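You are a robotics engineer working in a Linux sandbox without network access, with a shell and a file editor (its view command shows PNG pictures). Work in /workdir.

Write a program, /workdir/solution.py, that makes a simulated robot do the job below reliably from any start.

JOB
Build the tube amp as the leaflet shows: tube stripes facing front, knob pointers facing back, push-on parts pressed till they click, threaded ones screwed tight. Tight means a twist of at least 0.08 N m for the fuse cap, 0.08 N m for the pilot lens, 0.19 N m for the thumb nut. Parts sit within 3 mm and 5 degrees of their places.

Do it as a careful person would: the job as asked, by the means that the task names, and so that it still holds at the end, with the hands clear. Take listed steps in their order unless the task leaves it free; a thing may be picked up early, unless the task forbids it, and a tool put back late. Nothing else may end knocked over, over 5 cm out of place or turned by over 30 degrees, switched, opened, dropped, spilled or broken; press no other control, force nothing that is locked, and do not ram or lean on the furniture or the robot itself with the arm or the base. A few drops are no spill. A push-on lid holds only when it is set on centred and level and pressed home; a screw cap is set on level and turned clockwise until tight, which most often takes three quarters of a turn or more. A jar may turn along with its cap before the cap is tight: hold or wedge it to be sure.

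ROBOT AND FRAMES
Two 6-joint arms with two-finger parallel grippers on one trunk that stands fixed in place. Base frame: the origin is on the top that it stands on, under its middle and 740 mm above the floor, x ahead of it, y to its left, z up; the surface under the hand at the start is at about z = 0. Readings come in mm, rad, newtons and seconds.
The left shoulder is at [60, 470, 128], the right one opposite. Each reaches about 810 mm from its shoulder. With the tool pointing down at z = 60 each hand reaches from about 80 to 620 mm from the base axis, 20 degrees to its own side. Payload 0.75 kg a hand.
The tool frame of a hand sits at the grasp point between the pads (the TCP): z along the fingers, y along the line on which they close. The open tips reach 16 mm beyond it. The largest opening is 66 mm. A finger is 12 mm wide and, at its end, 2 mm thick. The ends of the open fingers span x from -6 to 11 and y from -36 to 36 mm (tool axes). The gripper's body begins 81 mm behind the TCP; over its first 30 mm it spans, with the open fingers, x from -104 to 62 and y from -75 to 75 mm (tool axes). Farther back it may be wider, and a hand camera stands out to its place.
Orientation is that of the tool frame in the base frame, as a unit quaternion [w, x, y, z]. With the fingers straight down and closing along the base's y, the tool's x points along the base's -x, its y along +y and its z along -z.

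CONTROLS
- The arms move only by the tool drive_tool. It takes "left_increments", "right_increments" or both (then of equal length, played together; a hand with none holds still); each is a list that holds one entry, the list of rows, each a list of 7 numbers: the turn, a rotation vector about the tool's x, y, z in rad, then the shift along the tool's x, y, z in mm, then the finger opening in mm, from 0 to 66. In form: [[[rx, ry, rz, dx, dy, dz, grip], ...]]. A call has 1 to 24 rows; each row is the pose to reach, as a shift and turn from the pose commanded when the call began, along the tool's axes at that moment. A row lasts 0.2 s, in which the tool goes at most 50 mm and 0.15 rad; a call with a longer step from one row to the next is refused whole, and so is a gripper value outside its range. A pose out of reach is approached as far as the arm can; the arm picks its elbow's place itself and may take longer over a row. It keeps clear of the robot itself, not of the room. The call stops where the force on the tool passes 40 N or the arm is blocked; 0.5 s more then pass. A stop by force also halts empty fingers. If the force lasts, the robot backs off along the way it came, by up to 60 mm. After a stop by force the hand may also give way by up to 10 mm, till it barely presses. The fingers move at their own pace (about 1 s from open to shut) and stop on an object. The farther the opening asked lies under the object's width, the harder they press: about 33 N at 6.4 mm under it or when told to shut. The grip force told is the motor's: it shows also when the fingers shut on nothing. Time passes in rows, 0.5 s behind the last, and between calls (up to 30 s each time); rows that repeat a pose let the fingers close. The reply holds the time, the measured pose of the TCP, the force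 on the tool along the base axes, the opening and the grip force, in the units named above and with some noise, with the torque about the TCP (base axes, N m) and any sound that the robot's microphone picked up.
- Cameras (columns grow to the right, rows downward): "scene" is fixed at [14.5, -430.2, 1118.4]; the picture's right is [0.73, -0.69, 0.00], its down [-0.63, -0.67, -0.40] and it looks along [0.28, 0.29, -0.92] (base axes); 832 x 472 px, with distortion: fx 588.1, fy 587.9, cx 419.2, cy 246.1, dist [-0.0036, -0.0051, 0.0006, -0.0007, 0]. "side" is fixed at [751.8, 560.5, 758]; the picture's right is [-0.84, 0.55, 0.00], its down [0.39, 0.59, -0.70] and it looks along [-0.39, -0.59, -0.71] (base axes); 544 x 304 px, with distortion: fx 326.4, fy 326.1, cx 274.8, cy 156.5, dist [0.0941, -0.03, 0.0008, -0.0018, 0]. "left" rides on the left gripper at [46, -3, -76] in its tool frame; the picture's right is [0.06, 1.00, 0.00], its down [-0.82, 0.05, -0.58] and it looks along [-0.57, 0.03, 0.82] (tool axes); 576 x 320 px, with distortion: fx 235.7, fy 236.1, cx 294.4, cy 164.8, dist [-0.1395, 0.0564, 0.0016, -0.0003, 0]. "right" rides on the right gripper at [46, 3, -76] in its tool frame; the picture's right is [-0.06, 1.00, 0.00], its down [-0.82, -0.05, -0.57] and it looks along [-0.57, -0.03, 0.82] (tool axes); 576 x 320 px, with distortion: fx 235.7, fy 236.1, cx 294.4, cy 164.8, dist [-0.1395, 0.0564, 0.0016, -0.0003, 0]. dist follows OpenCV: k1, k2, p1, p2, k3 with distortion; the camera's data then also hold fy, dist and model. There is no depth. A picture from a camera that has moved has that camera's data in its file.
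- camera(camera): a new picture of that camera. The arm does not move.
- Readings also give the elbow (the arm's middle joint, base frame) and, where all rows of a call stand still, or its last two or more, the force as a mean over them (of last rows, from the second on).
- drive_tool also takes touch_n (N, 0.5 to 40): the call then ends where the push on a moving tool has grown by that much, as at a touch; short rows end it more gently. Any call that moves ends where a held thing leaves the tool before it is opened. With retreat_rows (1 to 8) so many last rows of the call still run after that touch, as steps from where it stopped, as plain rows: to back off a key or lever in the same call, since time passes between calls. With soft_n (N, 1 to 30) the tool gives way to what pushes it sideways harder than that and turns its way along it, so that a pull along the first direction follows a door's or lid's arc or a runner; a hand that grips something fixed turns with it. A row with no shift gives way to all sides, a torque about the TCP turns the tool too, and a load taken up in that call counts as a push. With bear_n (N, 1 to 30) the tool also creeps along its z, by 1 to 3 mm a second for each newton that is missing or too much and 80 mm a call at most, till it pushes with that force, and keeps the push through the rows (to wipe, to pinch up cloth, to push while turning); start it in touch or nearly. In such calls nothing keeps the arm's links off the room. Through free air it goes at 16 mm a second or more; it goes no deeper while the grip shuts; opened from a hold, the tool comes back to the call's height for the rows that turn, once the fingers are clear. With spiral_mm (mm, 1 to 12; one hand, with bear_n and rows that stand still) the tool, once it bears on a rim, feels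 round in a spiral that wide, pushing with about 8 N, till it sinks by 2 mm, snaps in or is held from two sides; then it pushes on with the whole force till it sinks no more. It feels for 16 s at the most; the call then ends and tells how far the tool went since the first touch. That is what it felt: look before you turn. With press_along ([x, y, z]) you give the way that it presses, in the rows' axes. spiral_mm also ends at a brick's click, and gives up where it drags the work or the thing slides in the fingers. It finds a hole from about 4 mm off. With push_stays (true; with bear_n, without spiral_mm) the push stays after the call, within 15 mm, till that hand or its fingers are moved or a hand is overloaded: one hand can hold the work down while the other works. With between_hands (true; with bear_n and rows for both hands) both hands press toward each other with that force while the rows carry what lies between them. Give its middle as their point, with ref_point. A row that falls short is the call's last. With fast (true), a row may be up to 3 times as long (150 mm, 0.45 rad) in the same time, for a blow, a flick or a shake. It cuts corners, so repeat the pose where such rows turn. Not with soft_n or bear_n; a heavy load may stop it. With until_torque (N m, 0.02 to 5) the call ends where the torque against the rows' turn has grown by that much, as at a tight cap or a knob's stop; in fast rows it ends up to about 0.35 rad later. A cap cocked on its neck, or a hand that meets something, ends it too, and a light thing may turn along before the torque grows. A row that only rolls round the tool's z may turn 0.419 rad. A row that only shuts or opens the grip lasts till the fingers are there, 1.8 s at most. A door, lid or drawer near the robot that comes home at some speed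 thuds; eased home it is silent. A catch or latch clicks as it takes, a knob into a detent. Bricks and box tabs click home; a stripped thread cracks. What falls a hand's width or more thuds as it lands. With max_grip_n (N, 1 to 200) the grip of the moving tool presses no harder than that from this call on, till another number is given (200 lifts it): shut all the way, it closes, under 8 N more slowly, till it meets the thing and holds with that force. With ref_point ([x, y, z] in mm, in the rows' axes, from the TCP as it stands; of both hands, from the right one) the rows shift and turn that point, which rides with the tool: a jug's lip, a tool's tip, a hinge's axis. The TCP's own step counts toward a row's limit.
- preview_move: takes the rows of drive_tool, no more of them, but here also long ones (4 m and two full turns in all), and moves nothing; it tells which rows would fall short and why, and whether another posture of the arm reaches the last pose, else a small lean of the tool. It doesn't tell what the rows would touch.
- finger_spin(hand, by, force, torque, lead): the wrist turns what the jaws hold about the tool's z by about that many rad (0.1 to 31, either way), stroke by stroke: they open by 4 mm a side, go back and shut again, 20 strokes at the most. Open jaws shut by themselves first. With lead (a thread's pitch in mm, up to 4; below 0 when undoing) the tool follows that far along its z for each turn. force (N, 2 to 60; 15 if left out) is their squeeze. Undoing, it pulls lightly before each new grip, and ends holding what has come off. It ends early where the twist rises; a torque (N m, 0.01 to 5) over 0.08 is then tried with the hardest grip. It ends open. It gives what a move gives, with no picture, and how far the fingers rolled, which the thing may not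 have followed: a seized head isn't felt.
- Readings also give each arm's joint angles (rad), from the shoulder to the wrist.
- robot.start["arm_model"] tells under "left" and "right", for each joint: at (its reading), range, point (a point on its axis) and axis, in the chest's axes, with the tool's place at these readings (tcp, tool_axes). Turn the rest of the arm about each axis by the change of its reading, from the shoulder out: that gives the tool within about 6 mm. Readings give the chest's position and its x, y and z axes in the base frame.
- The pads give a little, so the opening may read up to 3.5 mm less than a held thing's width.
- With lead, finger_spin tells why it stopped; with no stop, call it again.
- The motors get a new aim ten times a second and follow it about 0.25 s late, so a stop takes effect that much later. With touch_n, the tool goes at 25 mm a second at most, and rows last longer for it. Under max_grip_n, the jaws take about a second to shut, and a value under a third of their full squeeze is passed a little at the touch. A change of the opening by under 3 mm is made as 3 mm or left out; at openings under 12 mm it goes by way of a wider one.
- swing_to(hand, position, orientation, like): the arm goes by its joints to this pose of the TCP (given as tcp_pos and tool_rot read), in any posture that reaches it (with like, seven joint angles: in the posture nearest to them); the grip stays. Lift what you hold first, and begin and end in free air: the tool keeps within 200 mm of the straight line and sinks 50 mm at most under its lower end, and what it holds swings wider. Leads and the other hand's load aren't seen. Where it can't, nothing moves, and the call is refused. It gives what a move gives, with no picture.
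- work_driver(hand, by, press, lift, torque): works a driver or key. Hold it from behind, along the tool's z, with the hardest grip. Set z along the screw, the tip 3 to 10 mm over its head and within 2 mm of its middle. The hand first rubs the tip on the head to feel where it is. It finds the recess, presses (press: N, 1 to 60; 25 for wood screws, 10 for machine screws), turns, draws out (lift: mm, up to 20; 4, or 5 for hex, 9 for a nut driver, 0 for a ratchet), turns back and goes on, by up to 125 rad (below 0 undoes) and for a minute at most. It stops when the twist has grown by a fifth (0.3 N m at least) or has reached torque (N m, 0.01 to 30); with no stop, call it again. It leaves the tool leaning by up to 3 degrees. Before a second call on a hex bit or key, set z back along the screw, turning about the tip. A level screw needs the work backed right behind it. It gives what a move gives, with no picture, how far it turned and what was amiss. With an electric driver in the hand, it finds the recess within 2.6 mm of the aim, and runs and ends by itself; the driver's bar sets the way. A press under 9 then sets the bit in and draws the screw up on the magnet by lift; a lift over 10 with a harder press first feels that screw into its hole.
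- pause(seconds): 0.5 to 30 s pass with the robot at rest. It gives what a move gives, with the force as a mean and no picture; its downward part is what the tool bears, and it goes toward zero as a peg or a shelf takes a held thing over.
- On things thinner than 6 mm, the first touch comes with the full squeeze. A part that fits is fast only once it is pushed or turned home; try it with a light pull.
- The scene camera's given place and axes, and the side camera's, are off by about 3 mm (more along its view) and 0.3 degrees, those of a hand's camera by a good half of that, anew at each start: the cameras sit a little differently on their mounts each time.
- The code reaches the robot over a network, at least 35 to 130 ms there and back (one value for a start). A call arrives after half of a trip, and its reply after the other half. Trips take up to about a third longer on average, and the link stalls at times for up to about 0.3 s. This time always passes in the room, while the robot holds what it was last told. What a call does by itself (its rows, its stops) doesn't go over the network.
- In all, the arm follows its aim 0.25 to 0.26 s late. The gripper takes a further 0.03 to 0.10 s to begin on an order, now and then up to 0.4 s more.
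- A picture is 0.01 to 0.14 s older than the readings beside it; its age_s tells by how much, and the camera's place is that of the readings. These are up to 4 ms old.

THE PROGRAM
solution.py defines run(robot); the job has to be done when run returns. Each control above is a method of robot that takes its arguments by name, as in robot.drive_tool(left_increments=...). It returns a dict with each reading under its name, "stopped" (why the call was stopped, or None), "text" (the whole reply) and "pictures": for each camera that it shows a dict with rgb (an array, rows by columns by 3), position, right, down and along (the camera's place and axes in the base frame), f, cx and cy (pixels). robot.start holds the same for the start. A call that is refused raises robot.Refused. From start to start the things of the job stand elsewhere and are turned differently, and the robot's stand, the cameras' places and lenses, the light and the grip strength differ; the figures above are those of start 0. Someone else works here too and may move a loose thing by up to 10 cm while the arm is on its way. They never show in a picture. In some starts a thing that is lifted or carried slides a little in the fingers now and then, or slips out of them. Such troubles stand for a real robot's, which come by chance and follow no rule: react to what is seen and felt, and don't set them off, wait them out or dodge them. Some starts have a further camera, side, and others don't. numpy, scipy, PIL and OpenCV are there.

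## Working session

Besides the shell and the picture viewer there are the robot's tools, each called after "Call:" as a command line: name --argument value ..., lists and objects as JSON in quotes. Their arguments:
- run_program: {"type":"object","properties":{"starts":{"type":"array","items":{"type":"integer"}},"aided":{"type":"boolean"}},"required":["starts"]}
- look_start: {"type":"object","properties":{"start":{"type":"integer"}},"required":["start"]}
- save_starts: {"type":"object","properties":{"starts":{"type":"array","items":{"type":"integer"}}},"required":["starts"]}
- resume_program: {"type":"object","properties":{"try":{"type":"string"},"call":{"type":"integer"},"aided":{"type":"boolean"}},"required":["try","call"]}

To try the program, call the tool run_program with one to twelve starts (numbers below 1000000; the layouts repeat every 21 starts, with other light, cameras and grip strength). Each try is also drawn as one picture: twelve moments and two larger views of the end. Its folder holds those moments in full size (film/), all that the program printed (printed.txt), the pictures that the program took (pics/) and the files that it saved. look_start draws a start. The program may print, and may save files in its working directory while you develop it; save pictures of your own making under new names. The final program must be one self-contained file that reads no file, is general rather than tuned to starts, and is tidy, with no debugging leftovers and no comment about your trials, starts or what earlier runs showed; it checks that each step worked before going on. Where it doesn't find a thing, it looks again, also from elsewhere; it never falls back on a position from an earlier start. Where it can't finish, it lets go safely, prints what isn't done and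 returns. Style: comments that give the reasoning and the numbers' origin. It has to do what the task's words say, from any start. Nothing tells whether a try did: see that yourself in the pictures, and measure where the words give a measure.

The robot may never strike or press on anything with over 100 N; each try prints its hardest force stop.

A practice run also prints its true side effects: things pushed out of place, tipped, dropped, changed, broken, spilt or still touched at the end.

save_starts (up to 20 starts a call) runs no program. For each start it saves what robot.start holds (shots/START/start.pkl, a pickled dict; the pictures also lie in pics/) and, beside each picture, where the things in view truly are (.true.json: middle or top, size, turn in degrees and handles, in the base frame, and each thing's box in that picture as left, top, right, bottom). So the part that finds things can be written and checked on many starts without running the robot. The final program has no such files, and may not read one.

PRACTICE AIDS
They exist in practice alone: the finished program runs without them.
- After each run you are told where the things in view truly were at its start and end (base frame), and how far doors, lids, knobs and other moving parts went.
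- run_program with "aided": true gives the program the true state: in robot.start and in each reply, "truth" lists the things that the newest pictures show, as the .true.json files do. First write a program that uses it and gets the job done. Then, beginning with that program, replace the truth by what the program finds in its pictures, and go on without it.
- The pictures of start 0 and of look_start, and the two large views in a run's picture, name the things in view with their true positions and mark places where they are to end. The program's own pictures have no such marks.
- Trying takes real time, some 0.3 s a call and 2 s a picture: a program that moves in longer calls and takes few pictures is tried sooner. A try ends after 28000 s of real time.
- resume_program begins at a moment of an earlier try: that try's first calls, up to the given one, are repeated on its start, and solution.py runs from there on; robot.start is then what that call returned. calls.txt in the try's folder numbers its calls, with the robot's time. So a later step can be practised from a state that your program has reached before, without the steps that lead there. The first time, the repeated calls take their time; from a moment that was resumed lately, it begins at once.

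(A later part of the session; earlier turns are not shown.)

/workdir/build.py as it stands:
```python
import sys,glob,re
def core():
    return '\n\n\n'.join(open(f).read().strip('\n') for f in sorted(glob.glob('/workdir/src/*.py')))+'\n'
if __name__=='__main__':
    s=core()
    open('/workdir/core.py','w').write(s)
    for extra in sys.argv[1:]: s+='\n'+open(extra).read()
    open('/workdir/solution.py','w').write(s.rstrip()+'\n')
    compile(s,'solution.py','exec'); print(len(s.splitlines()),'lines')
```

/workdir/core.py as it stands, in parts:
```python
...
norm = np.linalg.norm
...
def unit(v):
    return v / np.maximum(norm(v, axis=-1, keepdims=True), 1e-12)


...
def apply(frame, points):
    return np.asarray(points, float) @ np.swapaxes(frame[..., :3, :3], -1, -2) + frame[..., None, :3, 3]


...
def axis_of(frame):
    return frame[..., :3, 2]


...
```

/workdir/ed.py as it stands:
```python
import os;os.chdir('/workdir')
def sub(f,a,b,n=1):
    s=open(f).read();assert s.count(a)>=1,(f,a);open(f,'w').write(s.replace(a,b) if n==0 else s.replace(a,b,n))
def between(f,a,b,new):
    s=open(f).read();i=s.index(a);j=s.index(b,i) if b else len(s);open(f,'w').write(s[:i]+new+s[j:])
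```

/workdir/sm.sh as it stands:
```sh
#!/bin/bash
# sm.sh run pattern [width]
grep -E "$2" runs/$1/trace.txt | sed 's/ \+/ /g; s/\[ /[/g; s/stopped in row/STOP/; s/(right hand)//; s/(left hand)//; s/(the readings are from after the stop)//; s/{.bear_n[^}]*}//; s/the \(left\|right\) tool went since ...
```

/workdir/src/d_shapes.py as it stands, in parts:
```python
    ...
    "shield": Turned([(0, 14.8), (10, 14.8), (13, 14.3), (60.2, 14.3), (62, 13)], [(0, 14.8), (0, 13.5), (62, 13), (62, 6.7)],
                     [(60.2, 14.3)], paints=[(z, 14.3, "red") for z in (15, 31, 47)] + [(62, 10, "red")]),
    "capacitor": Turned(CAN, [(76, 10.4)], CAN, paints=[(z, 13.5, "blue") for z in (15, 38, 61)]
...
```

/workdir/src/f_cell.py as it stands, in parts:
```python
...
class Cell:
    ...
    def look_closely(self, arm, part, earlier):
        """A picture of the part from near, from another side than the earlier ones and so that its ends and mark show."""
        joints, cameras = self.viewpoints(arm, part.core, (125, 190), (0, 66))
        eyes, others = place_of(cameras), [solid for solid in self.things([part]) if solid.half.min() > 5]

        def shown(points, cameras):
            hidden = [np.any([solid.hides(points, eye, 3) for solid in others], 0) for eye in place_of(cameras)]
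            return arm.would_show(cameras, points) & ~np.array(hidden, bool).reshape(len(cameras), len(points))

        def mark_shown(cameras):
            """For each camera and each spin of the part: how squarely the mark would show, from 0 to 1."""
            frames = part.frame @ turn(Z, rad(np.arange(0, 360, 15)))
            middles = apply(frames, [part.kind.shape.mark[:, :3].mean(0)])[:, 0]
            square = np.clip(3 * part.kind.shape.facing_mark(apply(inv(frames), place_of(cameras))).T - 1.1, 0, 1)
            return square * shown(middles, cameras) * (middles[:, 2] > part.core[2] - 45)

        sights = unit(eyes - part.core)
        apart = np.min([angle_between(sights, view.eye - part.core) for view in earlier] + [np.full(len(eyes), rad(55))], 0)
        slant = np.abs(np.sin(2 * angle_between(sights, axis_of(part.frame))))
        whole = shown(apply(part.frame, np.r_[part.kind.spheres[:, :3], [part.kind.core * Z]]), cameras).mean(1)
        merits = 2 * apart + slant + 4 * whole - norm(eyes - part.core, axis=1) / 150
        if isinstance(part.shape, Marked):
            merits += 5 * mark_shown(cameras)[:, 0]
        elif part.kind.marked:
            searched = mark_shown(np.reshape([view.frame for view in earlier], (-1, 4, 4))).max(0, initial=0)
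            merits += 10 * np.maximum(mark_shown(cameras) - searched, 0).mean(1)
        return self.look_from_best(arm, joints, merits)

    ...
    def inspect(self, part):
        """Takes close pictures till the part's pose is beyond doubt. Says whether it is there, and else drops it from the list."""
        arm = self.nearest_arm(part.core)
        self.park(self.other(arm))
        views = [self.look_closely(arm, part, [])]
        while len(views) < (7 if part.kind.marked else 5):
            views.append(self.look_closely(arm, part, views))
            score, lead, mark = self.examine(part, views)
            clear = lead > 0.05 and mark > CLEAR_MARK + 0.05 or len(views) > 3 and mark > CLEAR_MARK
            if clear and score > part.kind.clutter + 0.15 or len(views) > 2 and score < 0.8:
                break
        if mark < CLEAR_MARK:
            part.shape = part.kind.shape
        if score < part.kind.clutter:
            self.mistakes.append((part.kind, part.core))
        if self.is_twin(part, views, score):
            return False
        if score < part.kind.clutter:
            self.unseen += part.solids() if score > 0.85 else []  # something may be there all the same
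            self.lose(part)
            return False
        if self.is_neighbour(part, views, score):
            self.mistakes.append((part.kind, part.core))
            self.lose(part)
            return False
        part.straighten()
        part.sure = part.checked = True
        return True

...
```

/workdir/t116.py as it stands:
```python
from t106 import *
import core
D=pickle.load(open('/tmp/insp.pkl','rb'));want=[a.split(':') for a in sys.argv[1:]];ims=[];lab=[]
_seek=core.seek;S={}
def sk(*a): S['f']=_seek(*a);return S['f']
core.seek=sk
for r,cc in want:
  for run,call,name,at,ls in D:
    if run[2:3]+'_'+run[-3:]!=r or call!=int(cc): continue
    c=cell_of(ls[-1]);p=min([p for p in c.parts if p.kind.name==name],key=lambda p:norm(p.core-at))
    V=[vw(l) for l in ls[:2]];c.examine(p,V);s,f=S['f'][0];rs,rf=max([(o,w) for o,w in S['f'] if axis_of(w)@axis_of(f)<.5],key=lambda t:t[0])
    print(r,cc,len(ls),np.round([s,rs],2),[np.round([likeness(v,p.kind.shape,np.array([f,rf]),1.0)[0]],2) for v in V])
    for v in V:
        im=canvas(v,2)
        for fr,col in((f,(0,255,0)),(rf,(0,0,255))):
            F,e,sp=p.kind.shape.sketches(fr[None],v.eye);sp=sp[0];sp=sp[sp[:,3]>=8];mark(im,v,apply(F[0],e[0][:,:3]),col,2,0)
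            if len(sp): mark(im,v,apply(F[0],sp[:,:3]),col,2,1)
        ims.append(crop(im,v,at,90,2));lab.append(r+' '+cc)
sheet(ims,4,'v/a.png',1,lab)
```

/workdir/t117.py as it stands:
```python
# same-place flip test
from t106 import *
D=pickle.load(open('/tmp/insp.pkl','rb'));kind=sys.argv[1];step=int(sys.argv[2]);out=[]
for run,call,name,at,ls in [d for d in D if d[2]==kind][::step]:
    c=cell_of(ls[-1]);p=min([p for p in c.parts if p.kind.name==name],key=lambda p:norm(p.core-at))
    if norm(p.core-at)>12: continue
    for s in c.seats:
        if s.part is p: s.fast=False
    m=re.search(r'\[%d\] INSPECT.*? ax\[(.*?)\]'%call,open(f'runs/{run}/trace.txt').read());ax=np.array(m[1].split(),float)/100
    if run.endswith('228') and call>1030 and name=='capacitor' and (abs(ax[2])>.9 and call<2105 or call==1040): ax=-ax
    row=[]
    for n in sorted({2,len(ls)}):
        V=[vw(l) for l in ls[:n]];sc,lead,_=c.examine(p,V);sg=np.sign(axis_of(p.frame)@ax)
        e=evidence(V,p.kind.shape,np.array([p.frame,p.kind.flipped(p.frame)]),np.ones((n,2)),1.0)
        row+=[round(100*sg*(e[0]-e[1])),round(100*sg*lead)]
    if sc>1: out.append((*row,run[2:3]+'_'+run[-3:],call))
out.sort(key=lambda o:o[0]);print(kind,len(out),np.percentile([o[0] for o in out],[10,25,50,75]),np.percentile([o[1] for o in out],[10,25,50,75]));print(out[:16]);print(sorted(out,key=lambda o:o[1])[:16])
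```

```bash
cd /workdir && sed -i 's/V=\[vw(l) for l in ls\[:2\]\]/V=[vw(l) for l in ls[:4]]/' t116.py && python3 t116.py 4_213:911 0_192:713 4_216:599 4_216:545 0_182:834; ./sm.sh 044_start213 "INSPECT.*capac|PLAN capac|SEAT 1[12]" 200;./sm.sh 044_start216 "INSPECT.*capac|PLAN capac|SEAT 1[12]" 200; ./sm.sh 040_start192 "INSPECT.*capac|PLAN capac|SEAT 1[12]" 200
```

```text
4_213 911 4 [0.77 0.74] [array([[0.83, 0.78]]), array([[0.8 , 0.72]]), array([[0.83, 0.87]]), array([[0.87, 0.87]])]
0_192 713 4 [0.73 0.65] [array([[0.8, 0.7]]), array([[0.8 , 0.56]]), array([[0.79, 0.75]]), array([[0.76, 0.8 ]])]
4_216 599 4 [0.77 0.67] [array([[0.83, 0.81]]), array([[0.85, 0.79]]), array([[0.79, 0.77]]), array([[0.89, 0.57]])]
4_216 545 2 [0.62 0.61] [array([[0.86, 0.57]]), array([[0.56, 0.84]])]
0_182 834 2 [0.73 0.65] [array([[0.84, 0.83]]), array([[0.84, 0.66]])]
[891] SEAT 11 capacitor
[902] INSPECT capacitor@[450. 182. 22.] ax[-98. -18. 0.] TRUE-est [0.8 2. -0.5] tilt 90/90
[902] PLAN capacitor left cost 2.7 tilt 45/45 at [-1.8 0. 39.8] to [160. 108. 0.] stroke 0.0
[911] INSPECT capacitor@[417. 233. 23.] ax[99. -10. -0.] TRUE-est [1.5 0.5 -0.7] tilt 90/90
[911] PLAN capacitor left cost 2.7 tilt 45/45 at [-1.8 0. 39.8] to [160. 108. 0.] stroke 0.0
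[929] INSPECT capacitor@[162. 106. 38.] ax[0. 0. 100.] TRUE-est [1.1 1.3 0.1] tilt 0/0
[929] PLAN capacitor right cost 0.2 tilt 15/15 at [-0.2 -0.6 40.4] to seat stroke 0.3
[956] SEAT 12 capacitor
[962] INSPECT capacitor@[417. 233. 22.] ax[99. -10. 0.] TRUE-est [1.2 0.3 0.2] tilt 90/90
[962] PLAN capacitor left cost 2.0 tilt 30/60 at [-2.2 -0.1 65.2] to seat stroke 0.3
[545] INSPECT capacitor@[473. 172. 21.] ax[96. -14. -24.] TRUE-est [-1. 0.2 0.6] tilt 102/104
[599] INSPECT capacitor@[459. 271. 23.] ax[30. -96. -0.] TRUE-est [-1.8 1.4 -0.6] tilt 90/90
[746] SEAT 11 capacitor
[753] INSPECT capacitor@[458. 272. 22.] ax[-29. 96. 0.] TRUE-est [-0.9 0.8 0. ] tilt 90/90
[753] PLAN capacitor left cost 1.5 tilt 45/45 at [-1.8 -0. 53.8] to seat stroke 0.3
[783] SEAT 12 capacitor
[789] INSPECT capacitor@[474. 174. 22.] ax[97. -9. -22.] TRUE-est [-0.1 -0.4 -0.6] tilt 102/102
[789] PLAN capacitor left cost 3.1 tilt 3/15 at [-2.4 0.1 63.4] to [147. -35.1 13.6] stroke 0.0
[816] INSPECT capacitor@[131. -68. 14.] ax[-49. -87. 0.] TRUE-est [-0.5 0.2 0.2] tilt 90/90
[816] PLAN capacitor right cost 1.5 tilt 45/45 at [-1.8 -0. 65.8] to seat stroke 0.2
[656] SEAT 11 capacitor
[665] INSPECT capacitor@[450. 185. 23.] ax[-98. -17. 0.] TRUE-est [0.5 -0.1 -0.6] tilt 90/90
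[665] PLAN capacitor left cost 2.6 tilt 45/45 at [-1.8 0.1 39.8] to seat stroke 0.0
[672] INSPECT capacitor@[418. 236. 22.] ax[99. -10. 0.] TRUE-est [1. -0.5 -0.4] tilt 90/90
[679] PLAN capacitor left cost 2.6 tilt 45/45 at [-1.8 0.1 39.8] to seat stroke 0.0
[703] SEAT 12 capacitor
[713] INSPECT capacitor@[419. 236. 23.] ax[-99. 10. 0.] TRUE-est [-0.4 -0.3 -1. ] tilt 90/90
[713] PLAN capacitor left cost 5.8 tilt 31/60 at [-2.1 -0.6 39.2] to [416. 188. 8.] stroke 0.0
[720] PLAN capacitor left cost 4.8 tilt 30/60 at [2.1 0.3 36.7] to [416. 188. 8.] stroke 0.0
[739] INSPECT capacitor@[415. 187. 47.] ax[0. 0. -100.] TRUE-est [-0.1 0.3 -0.6] tilt 180/180
[739] PLAN capacitor left cost 4.2 tilt 45/45 at [-1.5 0.9 50.2] to [198. 124. 13.6] stroke 0.0
[757] INSPECT capacitor@[158. 125. 14.] ax[-100. -1. -0.] TRUE-est [-0.1 0.9 -0.3] tilt 90/90
[757] PLAN capacitor left cost 1.7 tilt 45/45 at [-1.5 0.9 53.8] to seat stroke 0.2
```

View /workdir/v/a.png

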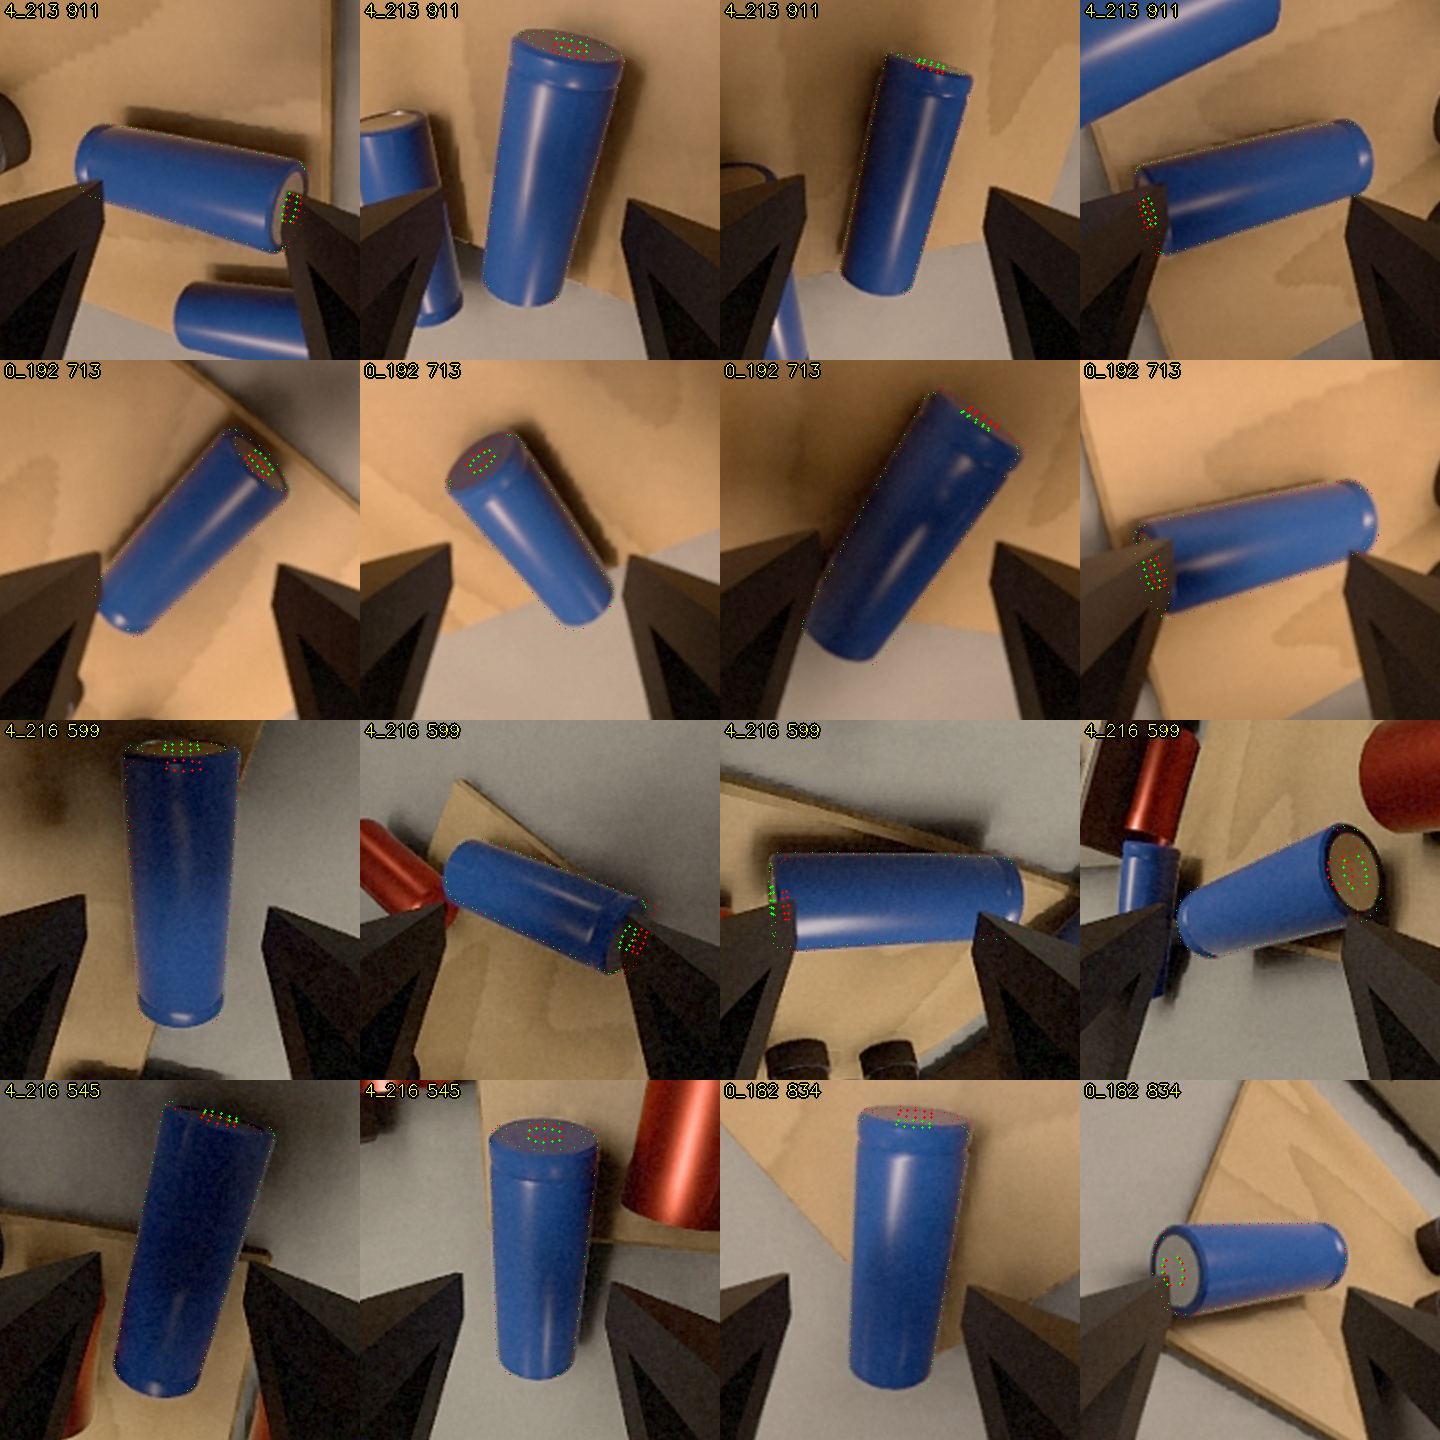

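```bash
cd /workdir && cat src/e_arm.py | sed -n 1,186p
```

```text
# ------------------------------------------------------------------------------------------------
# An arm: where it truly is, and how to get it where it should be
# ------------------------------------------------------------------------------------------------

# A joint comes to rest this far behind its command (friction) and this far below it (weight).
FRICTION = np.array([2.7, 15.0, 6.0, 2.5, 3.2, 3.4]) * 1e-3
SAG = np.array([0.0, 14.0, 5.0, 0.0, 3.0, 0.0]) * 1e-3
STIFFNESS = np.array([170, 220, 390, 62, 150, 20]) * 1e3  # N mm per rad, from pushing on the chassis
# What the readings leave open, as standard deviations: the joints' zeros, the twist of the arm's stand
# against the chassis as the scene camera has placed it, and the twist of the camera on its mount.
ERROR_SIZES = np.r_[rad([0.8, 0.5, 0.7, 2.0, 2.5, 3.0]), rad([0.2, 0.2, 0.6]), 6, 6, 1, rad([0.17] * 3), 1.3, 1.3, 1.8]
VIEW_ERROR = spread(0.08, 0.25)  # what these errors leave unexplained of a camera's pose
SOLID = 15.0  # N: the hand has come down on something, for friction alone reads up to about 11
ROW_TURN, ROW_SHIFT, ROWS = 0.14, 46.0, 20  # under drive_tool's limits, and a call stays under half a turn


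class Ear:
    """Counts the push fits that are heard snapping home, less those that are heard popping out."""

    def __init__(self):
        self.clicks = 0

    def listen(self, reply):
        for sounds in reply["text"].split("heard:")[1:]:
            self.clicks += sounds.split("\n")[0].count("snap") - sounds.split("\n")[0].count("pop")
        return reply


class Arm:
    """Joint angles here are those read; poses are true ones, as far as the pictures have taught the errors."""

    def __init__(self, robot, side, ear):
        self.robot, self.side, self.ear = robot, side, ear
        model = robot.start["arm_model"][side]
        self.shoulder = np.add(robot.start["chest position"], model["point"][1])
        self.errors, self.doubt = np.zeros(18), np.diag(ERROR_SIZES ** 2)
        self.opening, self.part = FULL_OPENING, None
        self.note(robot.start)
        self.command, self.friction = self.joints - SAG, np.zeros(6)  # the latter: how far the command leads each joint
        self.lens = View(robot.start["pictures"][side])
        self.nominal_mount = inv(joint_frames(self.shoulder, self.joints)[-1]) @ self.lens.frame

    def note(self, reply):
        """Takes over the readings of a reply."""
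        w, *xyz = reply[self.side + "_tool_rot"]
        self.joints = solve_joints(self.shoulder, pose(reply[self.side + "_tcp_pos"], Rotation.from_quat([*xyz, w]).as_matrix()))
        self.width, self.bearing = reply[self.side + "_width"], reply[self.side + "_ft_force"][2]

    @property
    def stand(self):
        return pose(self.shoulder) @ nudged(np.eye(4), self.errors[6:12]) @ pose(-self.shoulder)

    @property
    def mount(self):
        return self.nominal_mount @ nudged(np.eye(4), self.errors[12:])

    @property
    def tool(self):
        return self.tool_at(self.joints)

    def tool_at(self, joints):
        return self.stand @ joint_frames(self.shoulder, joints + self.errors[:6])[-1]

    def joints_for(self, tool):
        return solve_joints(self.shoulder, inv(self.stand) @ tool) - self.errors[:6]

    def error_slopes(self, joints=None):
        """How each error twists the camera."""
        joints = self.joints if joints is None else joints
        tool = self.tool_at(joints)
        camera = tool @ self.mount
        return np.hstack([carried(place_of(camera) - place_of(tool)) @ jacobian(self.shoulder, joints + self.errors[:6]),
                          carried(place_of(camera) - self.shoulder), np.kron(np.eye(2), camera[:3, :3])])

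    def picture(self):
        picture = self.ear.listen(self.robot.camera(camera=self.side))["pictures"][self.side]
        # The arm creeps on a little after a move, and the picture comes with the fresher reading.
        self.joints = solve_joints(self.shoulder, camera_pose(picture) @ inv(self.nominal_mount))
        view = View(picture)
        view.joints = self.joints
        view.block_fingers(inv(self.mount), self.width)
        self.locate(view)
        return view

    def would_show(self, cameras, points):
        """For each of these poses of its camera: which points would be in the picture and clear of the fingers."""
        self.lens.block_fingers(inv(self.mount), self.opening)
        return self.lens.shows(self.lens.project(points, cameras))

    def locate(self, view):
        """Gives a view of this hand its pose, by the errors as they are known now."""
        slopes = self.error_slopes(view.joints)
        view.frame, view.doubt = self.tool_at(view.joints) @ self.mount, slopes @ self.doubt @ slopes.T + VIEW_ERROR

    def drive(self, rows, **options):
        """Plays rows of turn and shift with the fingers' present order. Gives why it stopped, if it did."""
        rows = np.c_[rows, np.full(len(rows), self.opening)]
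        reply = self.ear.listen(self.robot.drive_tool(**{self.side + "_increments": [rows.tolist()]}, **options))
        self.note(reply)
        stopped = reply["stopped"] or ("a pose is out of reach" if "out of reach" in reply["text"] else None)
        if stopped:
            self.command, self.friction = self.joints, np.clip(SAG, -FRICTION, FRICTION)  # a stop sets the command to the reading
        return stopped

    def strain(self, joints, force, point):
        """How far the command must lead the soft joints for the tool's point to push straight down with this force.
        A command that merely lies lower would also push sideways, and so tilt the part or slide the chassis."""
        lever = self.tool_at(joints)[:3, :3] @ point
        return -force * np.r_[np.cross(lever, Z), Z] @ jacobian(self.shoulder, joints + self.errors[:6]) / STIFFNESS

    def follow(self, path, rest=0, force=0.0, point=(0, 0, 0), pace=ROW_SHIFT, **options):
        """Moves through these joint angles, leading each joint by its friction, and pushing down if a force is given.
        The command goes at most `pace` mm a row and stands still for `rest` rows at the end."""
        leads = [self.friction]
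        for step in np.diff(np.vstack([self.joints, path]), axis=0):
            # A step of a tenth of the friction isn't worth turning the lead round, which is itself that uncertain.
            leads.append(np.clip(leads[-1] + 10 * step, -FRICTION, FRICTION))
        strains = np.array([self.strain(joints, force, point) for joints in path]) if force else 0
        commands = np.vstack([self.command, np.add(path, leads[1:]) - SAG + strains])
        while True:
            poses = joint_frames(self.shoulder, commands)[-1]
            steps = twist_between(poses[:-1], poses[1:])
            long = np.flatnonzero((norm(steps[:, :3], axis=1) > ROW_TURN) | (norm(steps[:, 3:], axis=1) > pace))
            if not len(long):
                break
            commands = np.insert(commands, long + 1, (commands[long] + commands[long + 1]) / 2, axis=0)
        poses = np.concatenate([poses] + [poses[-1:]] * rest)
        for first in range(0, len(poses) - 1, ROWS):
            rows = inv(poses[first]) @ poses[first + 1:first + 1 + ROWS]
            stopped = self.drive(np.c_[rotation_vector(rows[:, :3, :3]), place_of(rows)], **options)
            if stopped:
                return stopped
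        self.command, self.friction = commands[-1], leads[-1]
        if not force:  # in free air the readings show where the command truly lies
            self.friction = 0.7 * self.friction + 0.3 * np.clip(self.command + SAG - self.joints, -FRICTION, FRICTION)
            self.command = self.joints + self.friction - SAG
        return None

    def line(self, goal, step):
        """Joint angles along the straight line to a pose."""
        twist = twist_between(self.tool, goal)
        count = int(np.ceil(max(norm(twist[3:]) / step, norm(twist[:3]) / 0.1, 1e-6)))
        path = self.joints_for(nudged(self.tool, np.linspace(0, 1, count + 1)[1:, None] * twist))
        if joint_slack(path).min() < -0.1 or np.abs(np.diff(np.vstack([self.joints, path]), axis=0)).max() > 1.0:
            raise Trouble(f"the {self.side} arm can't go straight there")
        return path

    def glide(self, goal, step=12.0, **options):
        return self.follow(self.line(goal, step), **options)

    def settle(self, goal, point=(0, 0, 0), across=1.2, upright=1.8):
        """Goes straight to a pose and corrects till a point of the tool is within these mm of its place.
        Each move ends about 1 mm off by chance, so finer limits only mean more tries."""
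        def miss():
            return (apply(self.tool, [point]) - apply(goal, [point]))[0]

        for _ in range(4):
            off, bearing = miss(), self.bearing
            if norm(off[:2]) < across and abs(off[2]) < upright and norm(twist_between(self.tool, goal)[:3]) < rad(1):
                return
            # The shoulder has the most friction, and leaving the height as it is mostly spares it a reversal.
            stopped = self.glide(shift(z=off[2] * (abs(off[2]) < upright)) @ goal, rest=1)
            if stopped:
                raise Trouble(f"the {self.side} arm was stopped: {stopped}")
            # Against something solid each correction adds some 8 N.
            if miss()[2] > upright and self.bearing > max(bearing + 5, SOLID):
                self.relax()
                raise Trouble(f"the {self.side} hand has come down on something")
        if norm(miss()[:2]) > 4.5 or abs(miss()[2]) > 10:
            raise Trouble(f"the {self.side} arm does not get to its place")

    def relax(self):
        """Takes the push off, and stays where it is."""
        self.friction = np.zeros(6)
        self.follow([self.joints], pace=15)

    def feel_for_hole(self, radius):
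        """Bears down lightly and feels round for the hole that a held part has missed."""
        self.drive(np.zeros((2, 6)), bear_n=8, spiral_mm=radius, press_along=(-self.tool[2, :3]).tolist())
        self.command, self.friction = self.joints, np.clip(SAG, -FRICTION, FRICTION)

    def set_fingers(self, opening):
        self.opening = float(np.clip(opening, 0, FULL_OPENING))
        self.drive(np.zeros((1, 6)))
```

```bash
cd /workdir && cat > /tmp/e.py <<'EOF'
import sys; sys.path.insert(0,'/workdir')
from ed import *
f='src/d_shapes.py'
sub(f,'+ [(62, 10, "red")]),','+ [(62, 10, "red"), (0, -9, "dull"), (0, 9, "dull")]),')
EOF
python3 /tmp/e.py; python3 build.py; (python3 t117.py shield 1 > /tmp/c1.txt & python3 t117.py knob 1 > /tmp/n1.txt; wait); cat /tmp/c1.txt /tmp/n1.txt
```

```text
2350 lines
shield 167 [11.6 16.  19.  23. ] [ 7.  10.  12.  15.5]
[(0, 1, -1, 3, '0_181', 813), (4, 3, '5_226', 698), (6, 4, 13, 11, '3_209', 586), (6, 6, '5_224', 903), (7, 2, 7, 4, '4_210', 630), (7, -5, '4_211', 631), (8, 9, '5_224', 899), (8, 5, '5_224', 957), (9, 10, 7, 3, '4_216', 640), (9, 7, '5_222', 972), (10, 3, 10, 4, '0_181', 847), (10, 9, '5_224', 1018), (10, 3, '5_227', 705), (11, 6, 7, 1, '0_181', 773), (11, 4, '0_181', 795), (11, 5, '0_188', 552)]
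[(7, -5, '4_211', 631), (0, 1, -1, 3, '0_181', 813), (7, 2, 7, 4, '4_210', 630), (4, 3, '5_226', 698), (10, 3, 10, 4, '0_181', 847), (10, 3, '5_227', 705), (6, 4, 13, 11, '3_209', 586), (11, 4, '0_181', 795), (8, 5, '5_224', 957), (11, 5, '0_188', 552), (16, 5, 13, 9, '3_212', 618), (6, 6, '5_224', 903), (11, 6, 7, 1, '0_181', 773), (12, 6, '0_181', 785), (17, 6, '5_222', 755), (9, 7, '5_222', 972)]
knob 123 [37. 40. 43. 46.] [16. 18. 20. 23.]
[(21, 4, '3_212', 489), (26, 8, 17, 10, '3_212', 485), (32, 15, '5_224', 772), (33, 15, '5_224', 777), (34, 25, '0_185', 412), (35, 18, '3_199', 290), (35, 17, '3_199', 320), (35, 17, '5_224', 648), (35, 11, '5_224', 654), (36, 18, '4_217', 474), (36, 18, '5_219', 572), (37, 13, '0_178', 370), (37, 19, '0_185', 456), (37, 14, '5_210', 289), (38, 19, '0_180', 607), (38, 17, '0_192', 441)]
[(21, 4, '3_212', 489), (26, 8, 17, 10, '3_212', 485), (35, 11, '5_224', 654), (44, 11, '4_213', 389), (44, 12, '5_228', 656), (37, 13, '0_178', 370), (37, 14, '5_210', 289), (44, 14, '0_182', 403), (32, 15, '5_224', 772), (33, 15, '5_224', 777), (39, 15, '5_210', 434), (42, 15, '5_219', 528), (38, 16, 43, 25, '4_219', 559), (41, 16, '3_209', 344), (43, 16, '3_196', 476), (47, 16, '0_178', 293)]
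```

```bash
cd /workdir && cat > /tmp/e.py <<'EOF'
import sys; sys.path.insert(0,'/workdir')
from ed import *
f='src/f_cell.py'
sub(f,'''        merits = 2 * apart + slant + 4 * whole - norm(eyes - part.core, axis=1) / 150
''','''        # Only its end faces tell which way round a can lies, and at a grazing angle each of them is a mirror.
        ends = apply(part.frame, np.outer([0, part.kind.height], Z))
        square = np.clip(unit(eyes[:, None] - ends) @ axis_of(part.frame) * [-1, 1] / 0.6, 0, 1) * shown(ends, cameras)
        merits = 2 * apart + slant + 4 * whole + 2 * square.max(1) - norm(eyes - part.core, axis=1) / 150
''')
sub(f,'clear = lead > 0.05 and','clear = lead > 0.08 and')
EOF
python3 /tmp/e.py; python3 build.py; ./sm.sh 045_start228 "PRINT|SEAT [0-9]|FIND_PARTS|INSPECT" 200 | awk -F'[][]' '$2<420'; ./tr.sh 045_start228 1520 1545
```

```text
2353 lines
[121] FIND_PARTS missing [] guard@[352. -463. 27.] ax[-0. 0. 100.] rectifier@[307. 303. 67.] ax[-1. -0. 100.] pilot lens@[445. -395. 26.] ax[-38. 2. 92.] fuse cap@[374. -414. 21.] ax[7. -100. 6.]
[126] INSPECT pilot lens@[445. -395. 25.] ax[-0. -0. 100.] 
[126] SEAT 0 fuse cap
[135] INSPECT TROUBLE the fuse cap@[375. -419. 28.] ax[-30. 57. -76.] 
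[135] PRINT Trouble: a fuse cap is not where it seemed to be.
[153] FIND_PARTS missing [] fuse cap@[444. -343. 30.] ax[-20. -21. 96.]
[162] INSPECT TROUBLE the fuse cap@[450. -341. 22.] ax[7. 12. 99.] 
[162] FIND_PARTS missing [] fuse cap@[358. -354. 22.] ax[22. -97. 13.]
[166] INSPECT fuse cap@[357. -354. 20.] ax[24. -97. -0.] 
[166] SEAT 0 fuse cap
[171] INSPECT fuse cap@[357. -354. 20.] ax[24. -97. -0.] 
[183] INSPECT fuse cap@[358. -363. 20.] ax[26. -97. -0.] 
[187] INSPECT thumb nut@[326. -396. 17.] ax[-0. -0. 100.] 
[192] INSPECT knob@[382. -337. 19.] ax[-0. -0. 100.] TRUE-est [-1.9 -0.2 -0.3] tilt 0/0 yaw 0
[198] INSPECT guard@[352. -463. 28.] ax[0. -0. 100.] TRUE-est [-2.8 -0.6 -0.3] tilt 0/0 yaw -0
[267] PRINT Trouble: the fuse cap does not go into its place.
[321] PRINT Trouble: the fuse cap does not go into its place.
[351] SEAT 0 fuse cap
[361] INSPECT TROUBLE the fuse cap@[446. -335. 23.] ax[20. -9. 97.] 
[361] PRINT Trouble: a fuse cap is not where it seemed to be.
[378] FIND_PARTS missing [] fuse cap@[388. -391. 17.] ax[8. -1. -100.]
[382] INSPECT fuse cap@[387. -390. 16.] ax[0. -0. -100.] 
[382] SEAT 0 fuse cap
[387] INSPECT fuse cap@[386. -390. 16.] ax[0. -0. -100.] 
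[392] INSPECT thumb nut@[325. -391. 18.] ax[0. 0. 100.] 
[396] INSPECT guard@[352. -458. 28.] ax[0. 0. 100.] TRUE-est [-3. -0.3 -0.3] tilt 0/0 yaw -0
[400] INSPECT pilot lens@[444. -388. 26.] ax[0. 0. 100.] 
[1520] l open_and_rise>move_to 5 t3307 p[-255.7 -243.8 56.3] w37.6 F[-0.2 -0.7 -6.8] Tz0.03/-0.06 
[1521] l look_from_best>travel 8 t3309 p[-223. -235.2 65.9] w37.6 F[-1.5 8.3 -0.5] Tz-0.00/-0.04 
[1522] look l 
[1523] l look_from_best>travel 20 t3314 p[-277.8 -240. 75.1] w37.6 F[3.9 -6.3 -2.8] Tz0.06/-0.20 
[1524] l look_from_best>travel 11 t3317 p[-294.5 -214.3 63.6] w37.6 F[5.5 -5.3 -2.5] Tz0.09/-0.25 
[1525] look l tracked
[1525] MATCH v2 0.80 1.00
[1525] EXAMINE capacitor v2 [155, 16, 100]
[1525] INSPECT capacitor@[79. 173. 15.] ax[50. -86. -0.] TRUE-est [0.2 0.7 -0.7] tilt 90/90
[1525] PLAN capacitor left cost 1.7 tilt 45/45 at [-1.8 0. 53.8] to seat stroke 0.3
[1526] l grip>travel 18 t3322 p[-231.8 -230.7 50.9] w37.6 F[-1.6 9.4 1. ] Tz0.01/0.06 
[1527] look l 
[1527] SIGHT True 0.96 moved [-1. 1.9 -0. 0.5 -0.2 0.2] TRUE-est [-0.3 0.9 -0.7] tilt 90/90
[1528] l grip>move_to 1 t3324 p[-232.9 -229. 45.9] w37.6 F[-0.5 1. 3.8] Tz0.03/-0.04 
[1529] l grip>move_to 5 t3326 p[-231.8 -229.1 19.4] w37.6 F[1.4 -2.5 2.6] Tz0.00/-0.01 
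[1530] l grip>set_fingers 1 t3326 p[-232.3 -229.3 18.2] w26.6 F[0. 3.8 5.8] Tz0.02/0.01 
[1531] l pick>move_to 4 t3328 p[-232.3 -231. 35.4] w26.6 F[-0.1 1.5 -6.4] Tz0.02/0.00 
[1532] l set_in>travel 20 t3333 p[-98.7 72.4 441.3] w26.6 F[9.5 -9.7 9.6] Tz-0.01/-0.01 
[1533] l set_in>travel 14 t3336 p[-31.6 83.2 191.8] w26.6 F[12.8 -6.4 29.8] Tz-0.04/-0.25 
[1534] look l tracked
[1534] SIGHT True 0.73 moved [3.8 0.5 0.3 0.9 0.3 0.4] TRUE-est [-1.5 1.7 1.4] tilt 2/3
[1535] l lower>move_to 20 t3338 p[-32.2 82.5 191.8] w26.6 F[-4.4 4.5 -1.2] Tz0.02/0.14 STOP 6 : the force on the tool passed its limit at 40 N 
[1535] SET_IN TROUBLE the left arm was stopped: STOP 6 : the force on the tool passed its limit at 40 N ; the commanded pose is now the measured one
[1535] FILL TROUBLE the left arm was stopped: STOP 6 : the force on the tool passed its limit at 40 N ; the commanded pose is now the measured one
[1535] PRINT Trouble: the left arm was stopped: STOP 6 : the force on the tool passed its limit at 40 N ; the commanded pose is now the measured one.
[1536] l empty_hands>relax 1 t3339 p[-32.6 82.3 192.2] w26.6 F[-3.3 1.1 -3. ] Tz0.01/0.03 
[1537] l set_in>travel 20 t3345 p[-227.5 -228.4 92.8] w26.5 F[0.2 -0.8 3. ] Tz-0.02/0.01 
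[1538] l set_in>travel 3 t3346 p[-227.5 -228.7 36.9] w26.5 F[0.5 -2.2 3.6] Tz-0.00/0.01 
[1539] look l 
[1539] SIGHT True 0.97 moved [0.4 0.2 -0.3 0.7 0.1 0.3] TRUE-est [-0.9 1.4 -1.1] tilt 89/89
[1540] l empty_hands>set_in 3 t3348 p[-231.3 -228.9 22.7] w26.5 F[0.6 -2.1 2.4] Tz-0.00/-0.09 
[1541] l empty_hands>set_in 4 t3349 p[-231.8 -229.1 20.2] w26.5 F[0.7 5.2 12.5] Tz0.01/-0.05 
[1541] SET_IN rel[-1.1 0.4 0.8] tilt0.3 yaw-0
[1542] l open_and_rise>set_fingers 1 t3350 p[-231.8 -229. 20.3] w37.4 F[-0.6 -0.6 1.1] Tz-0.02/-0.04 
[1543] l open_and_rise>move_to 5 t3352 p[-232.8 -229.5 49.9] w37.4 F[-0.3 1. -6.7] Tz0.02/-0.01 
[1544] l park>travel 20 t3356 p[-521.7 -27.1 296.1] w37.4 F[7.9 -0.8 4.3] Tz-0.00/0.03 
[1545] l park>travel 11 t3359 p[-639.7 -122.8 305.3] w37.4 F[3.4 1.6 5.6] Tz-0.02/0.02 
```

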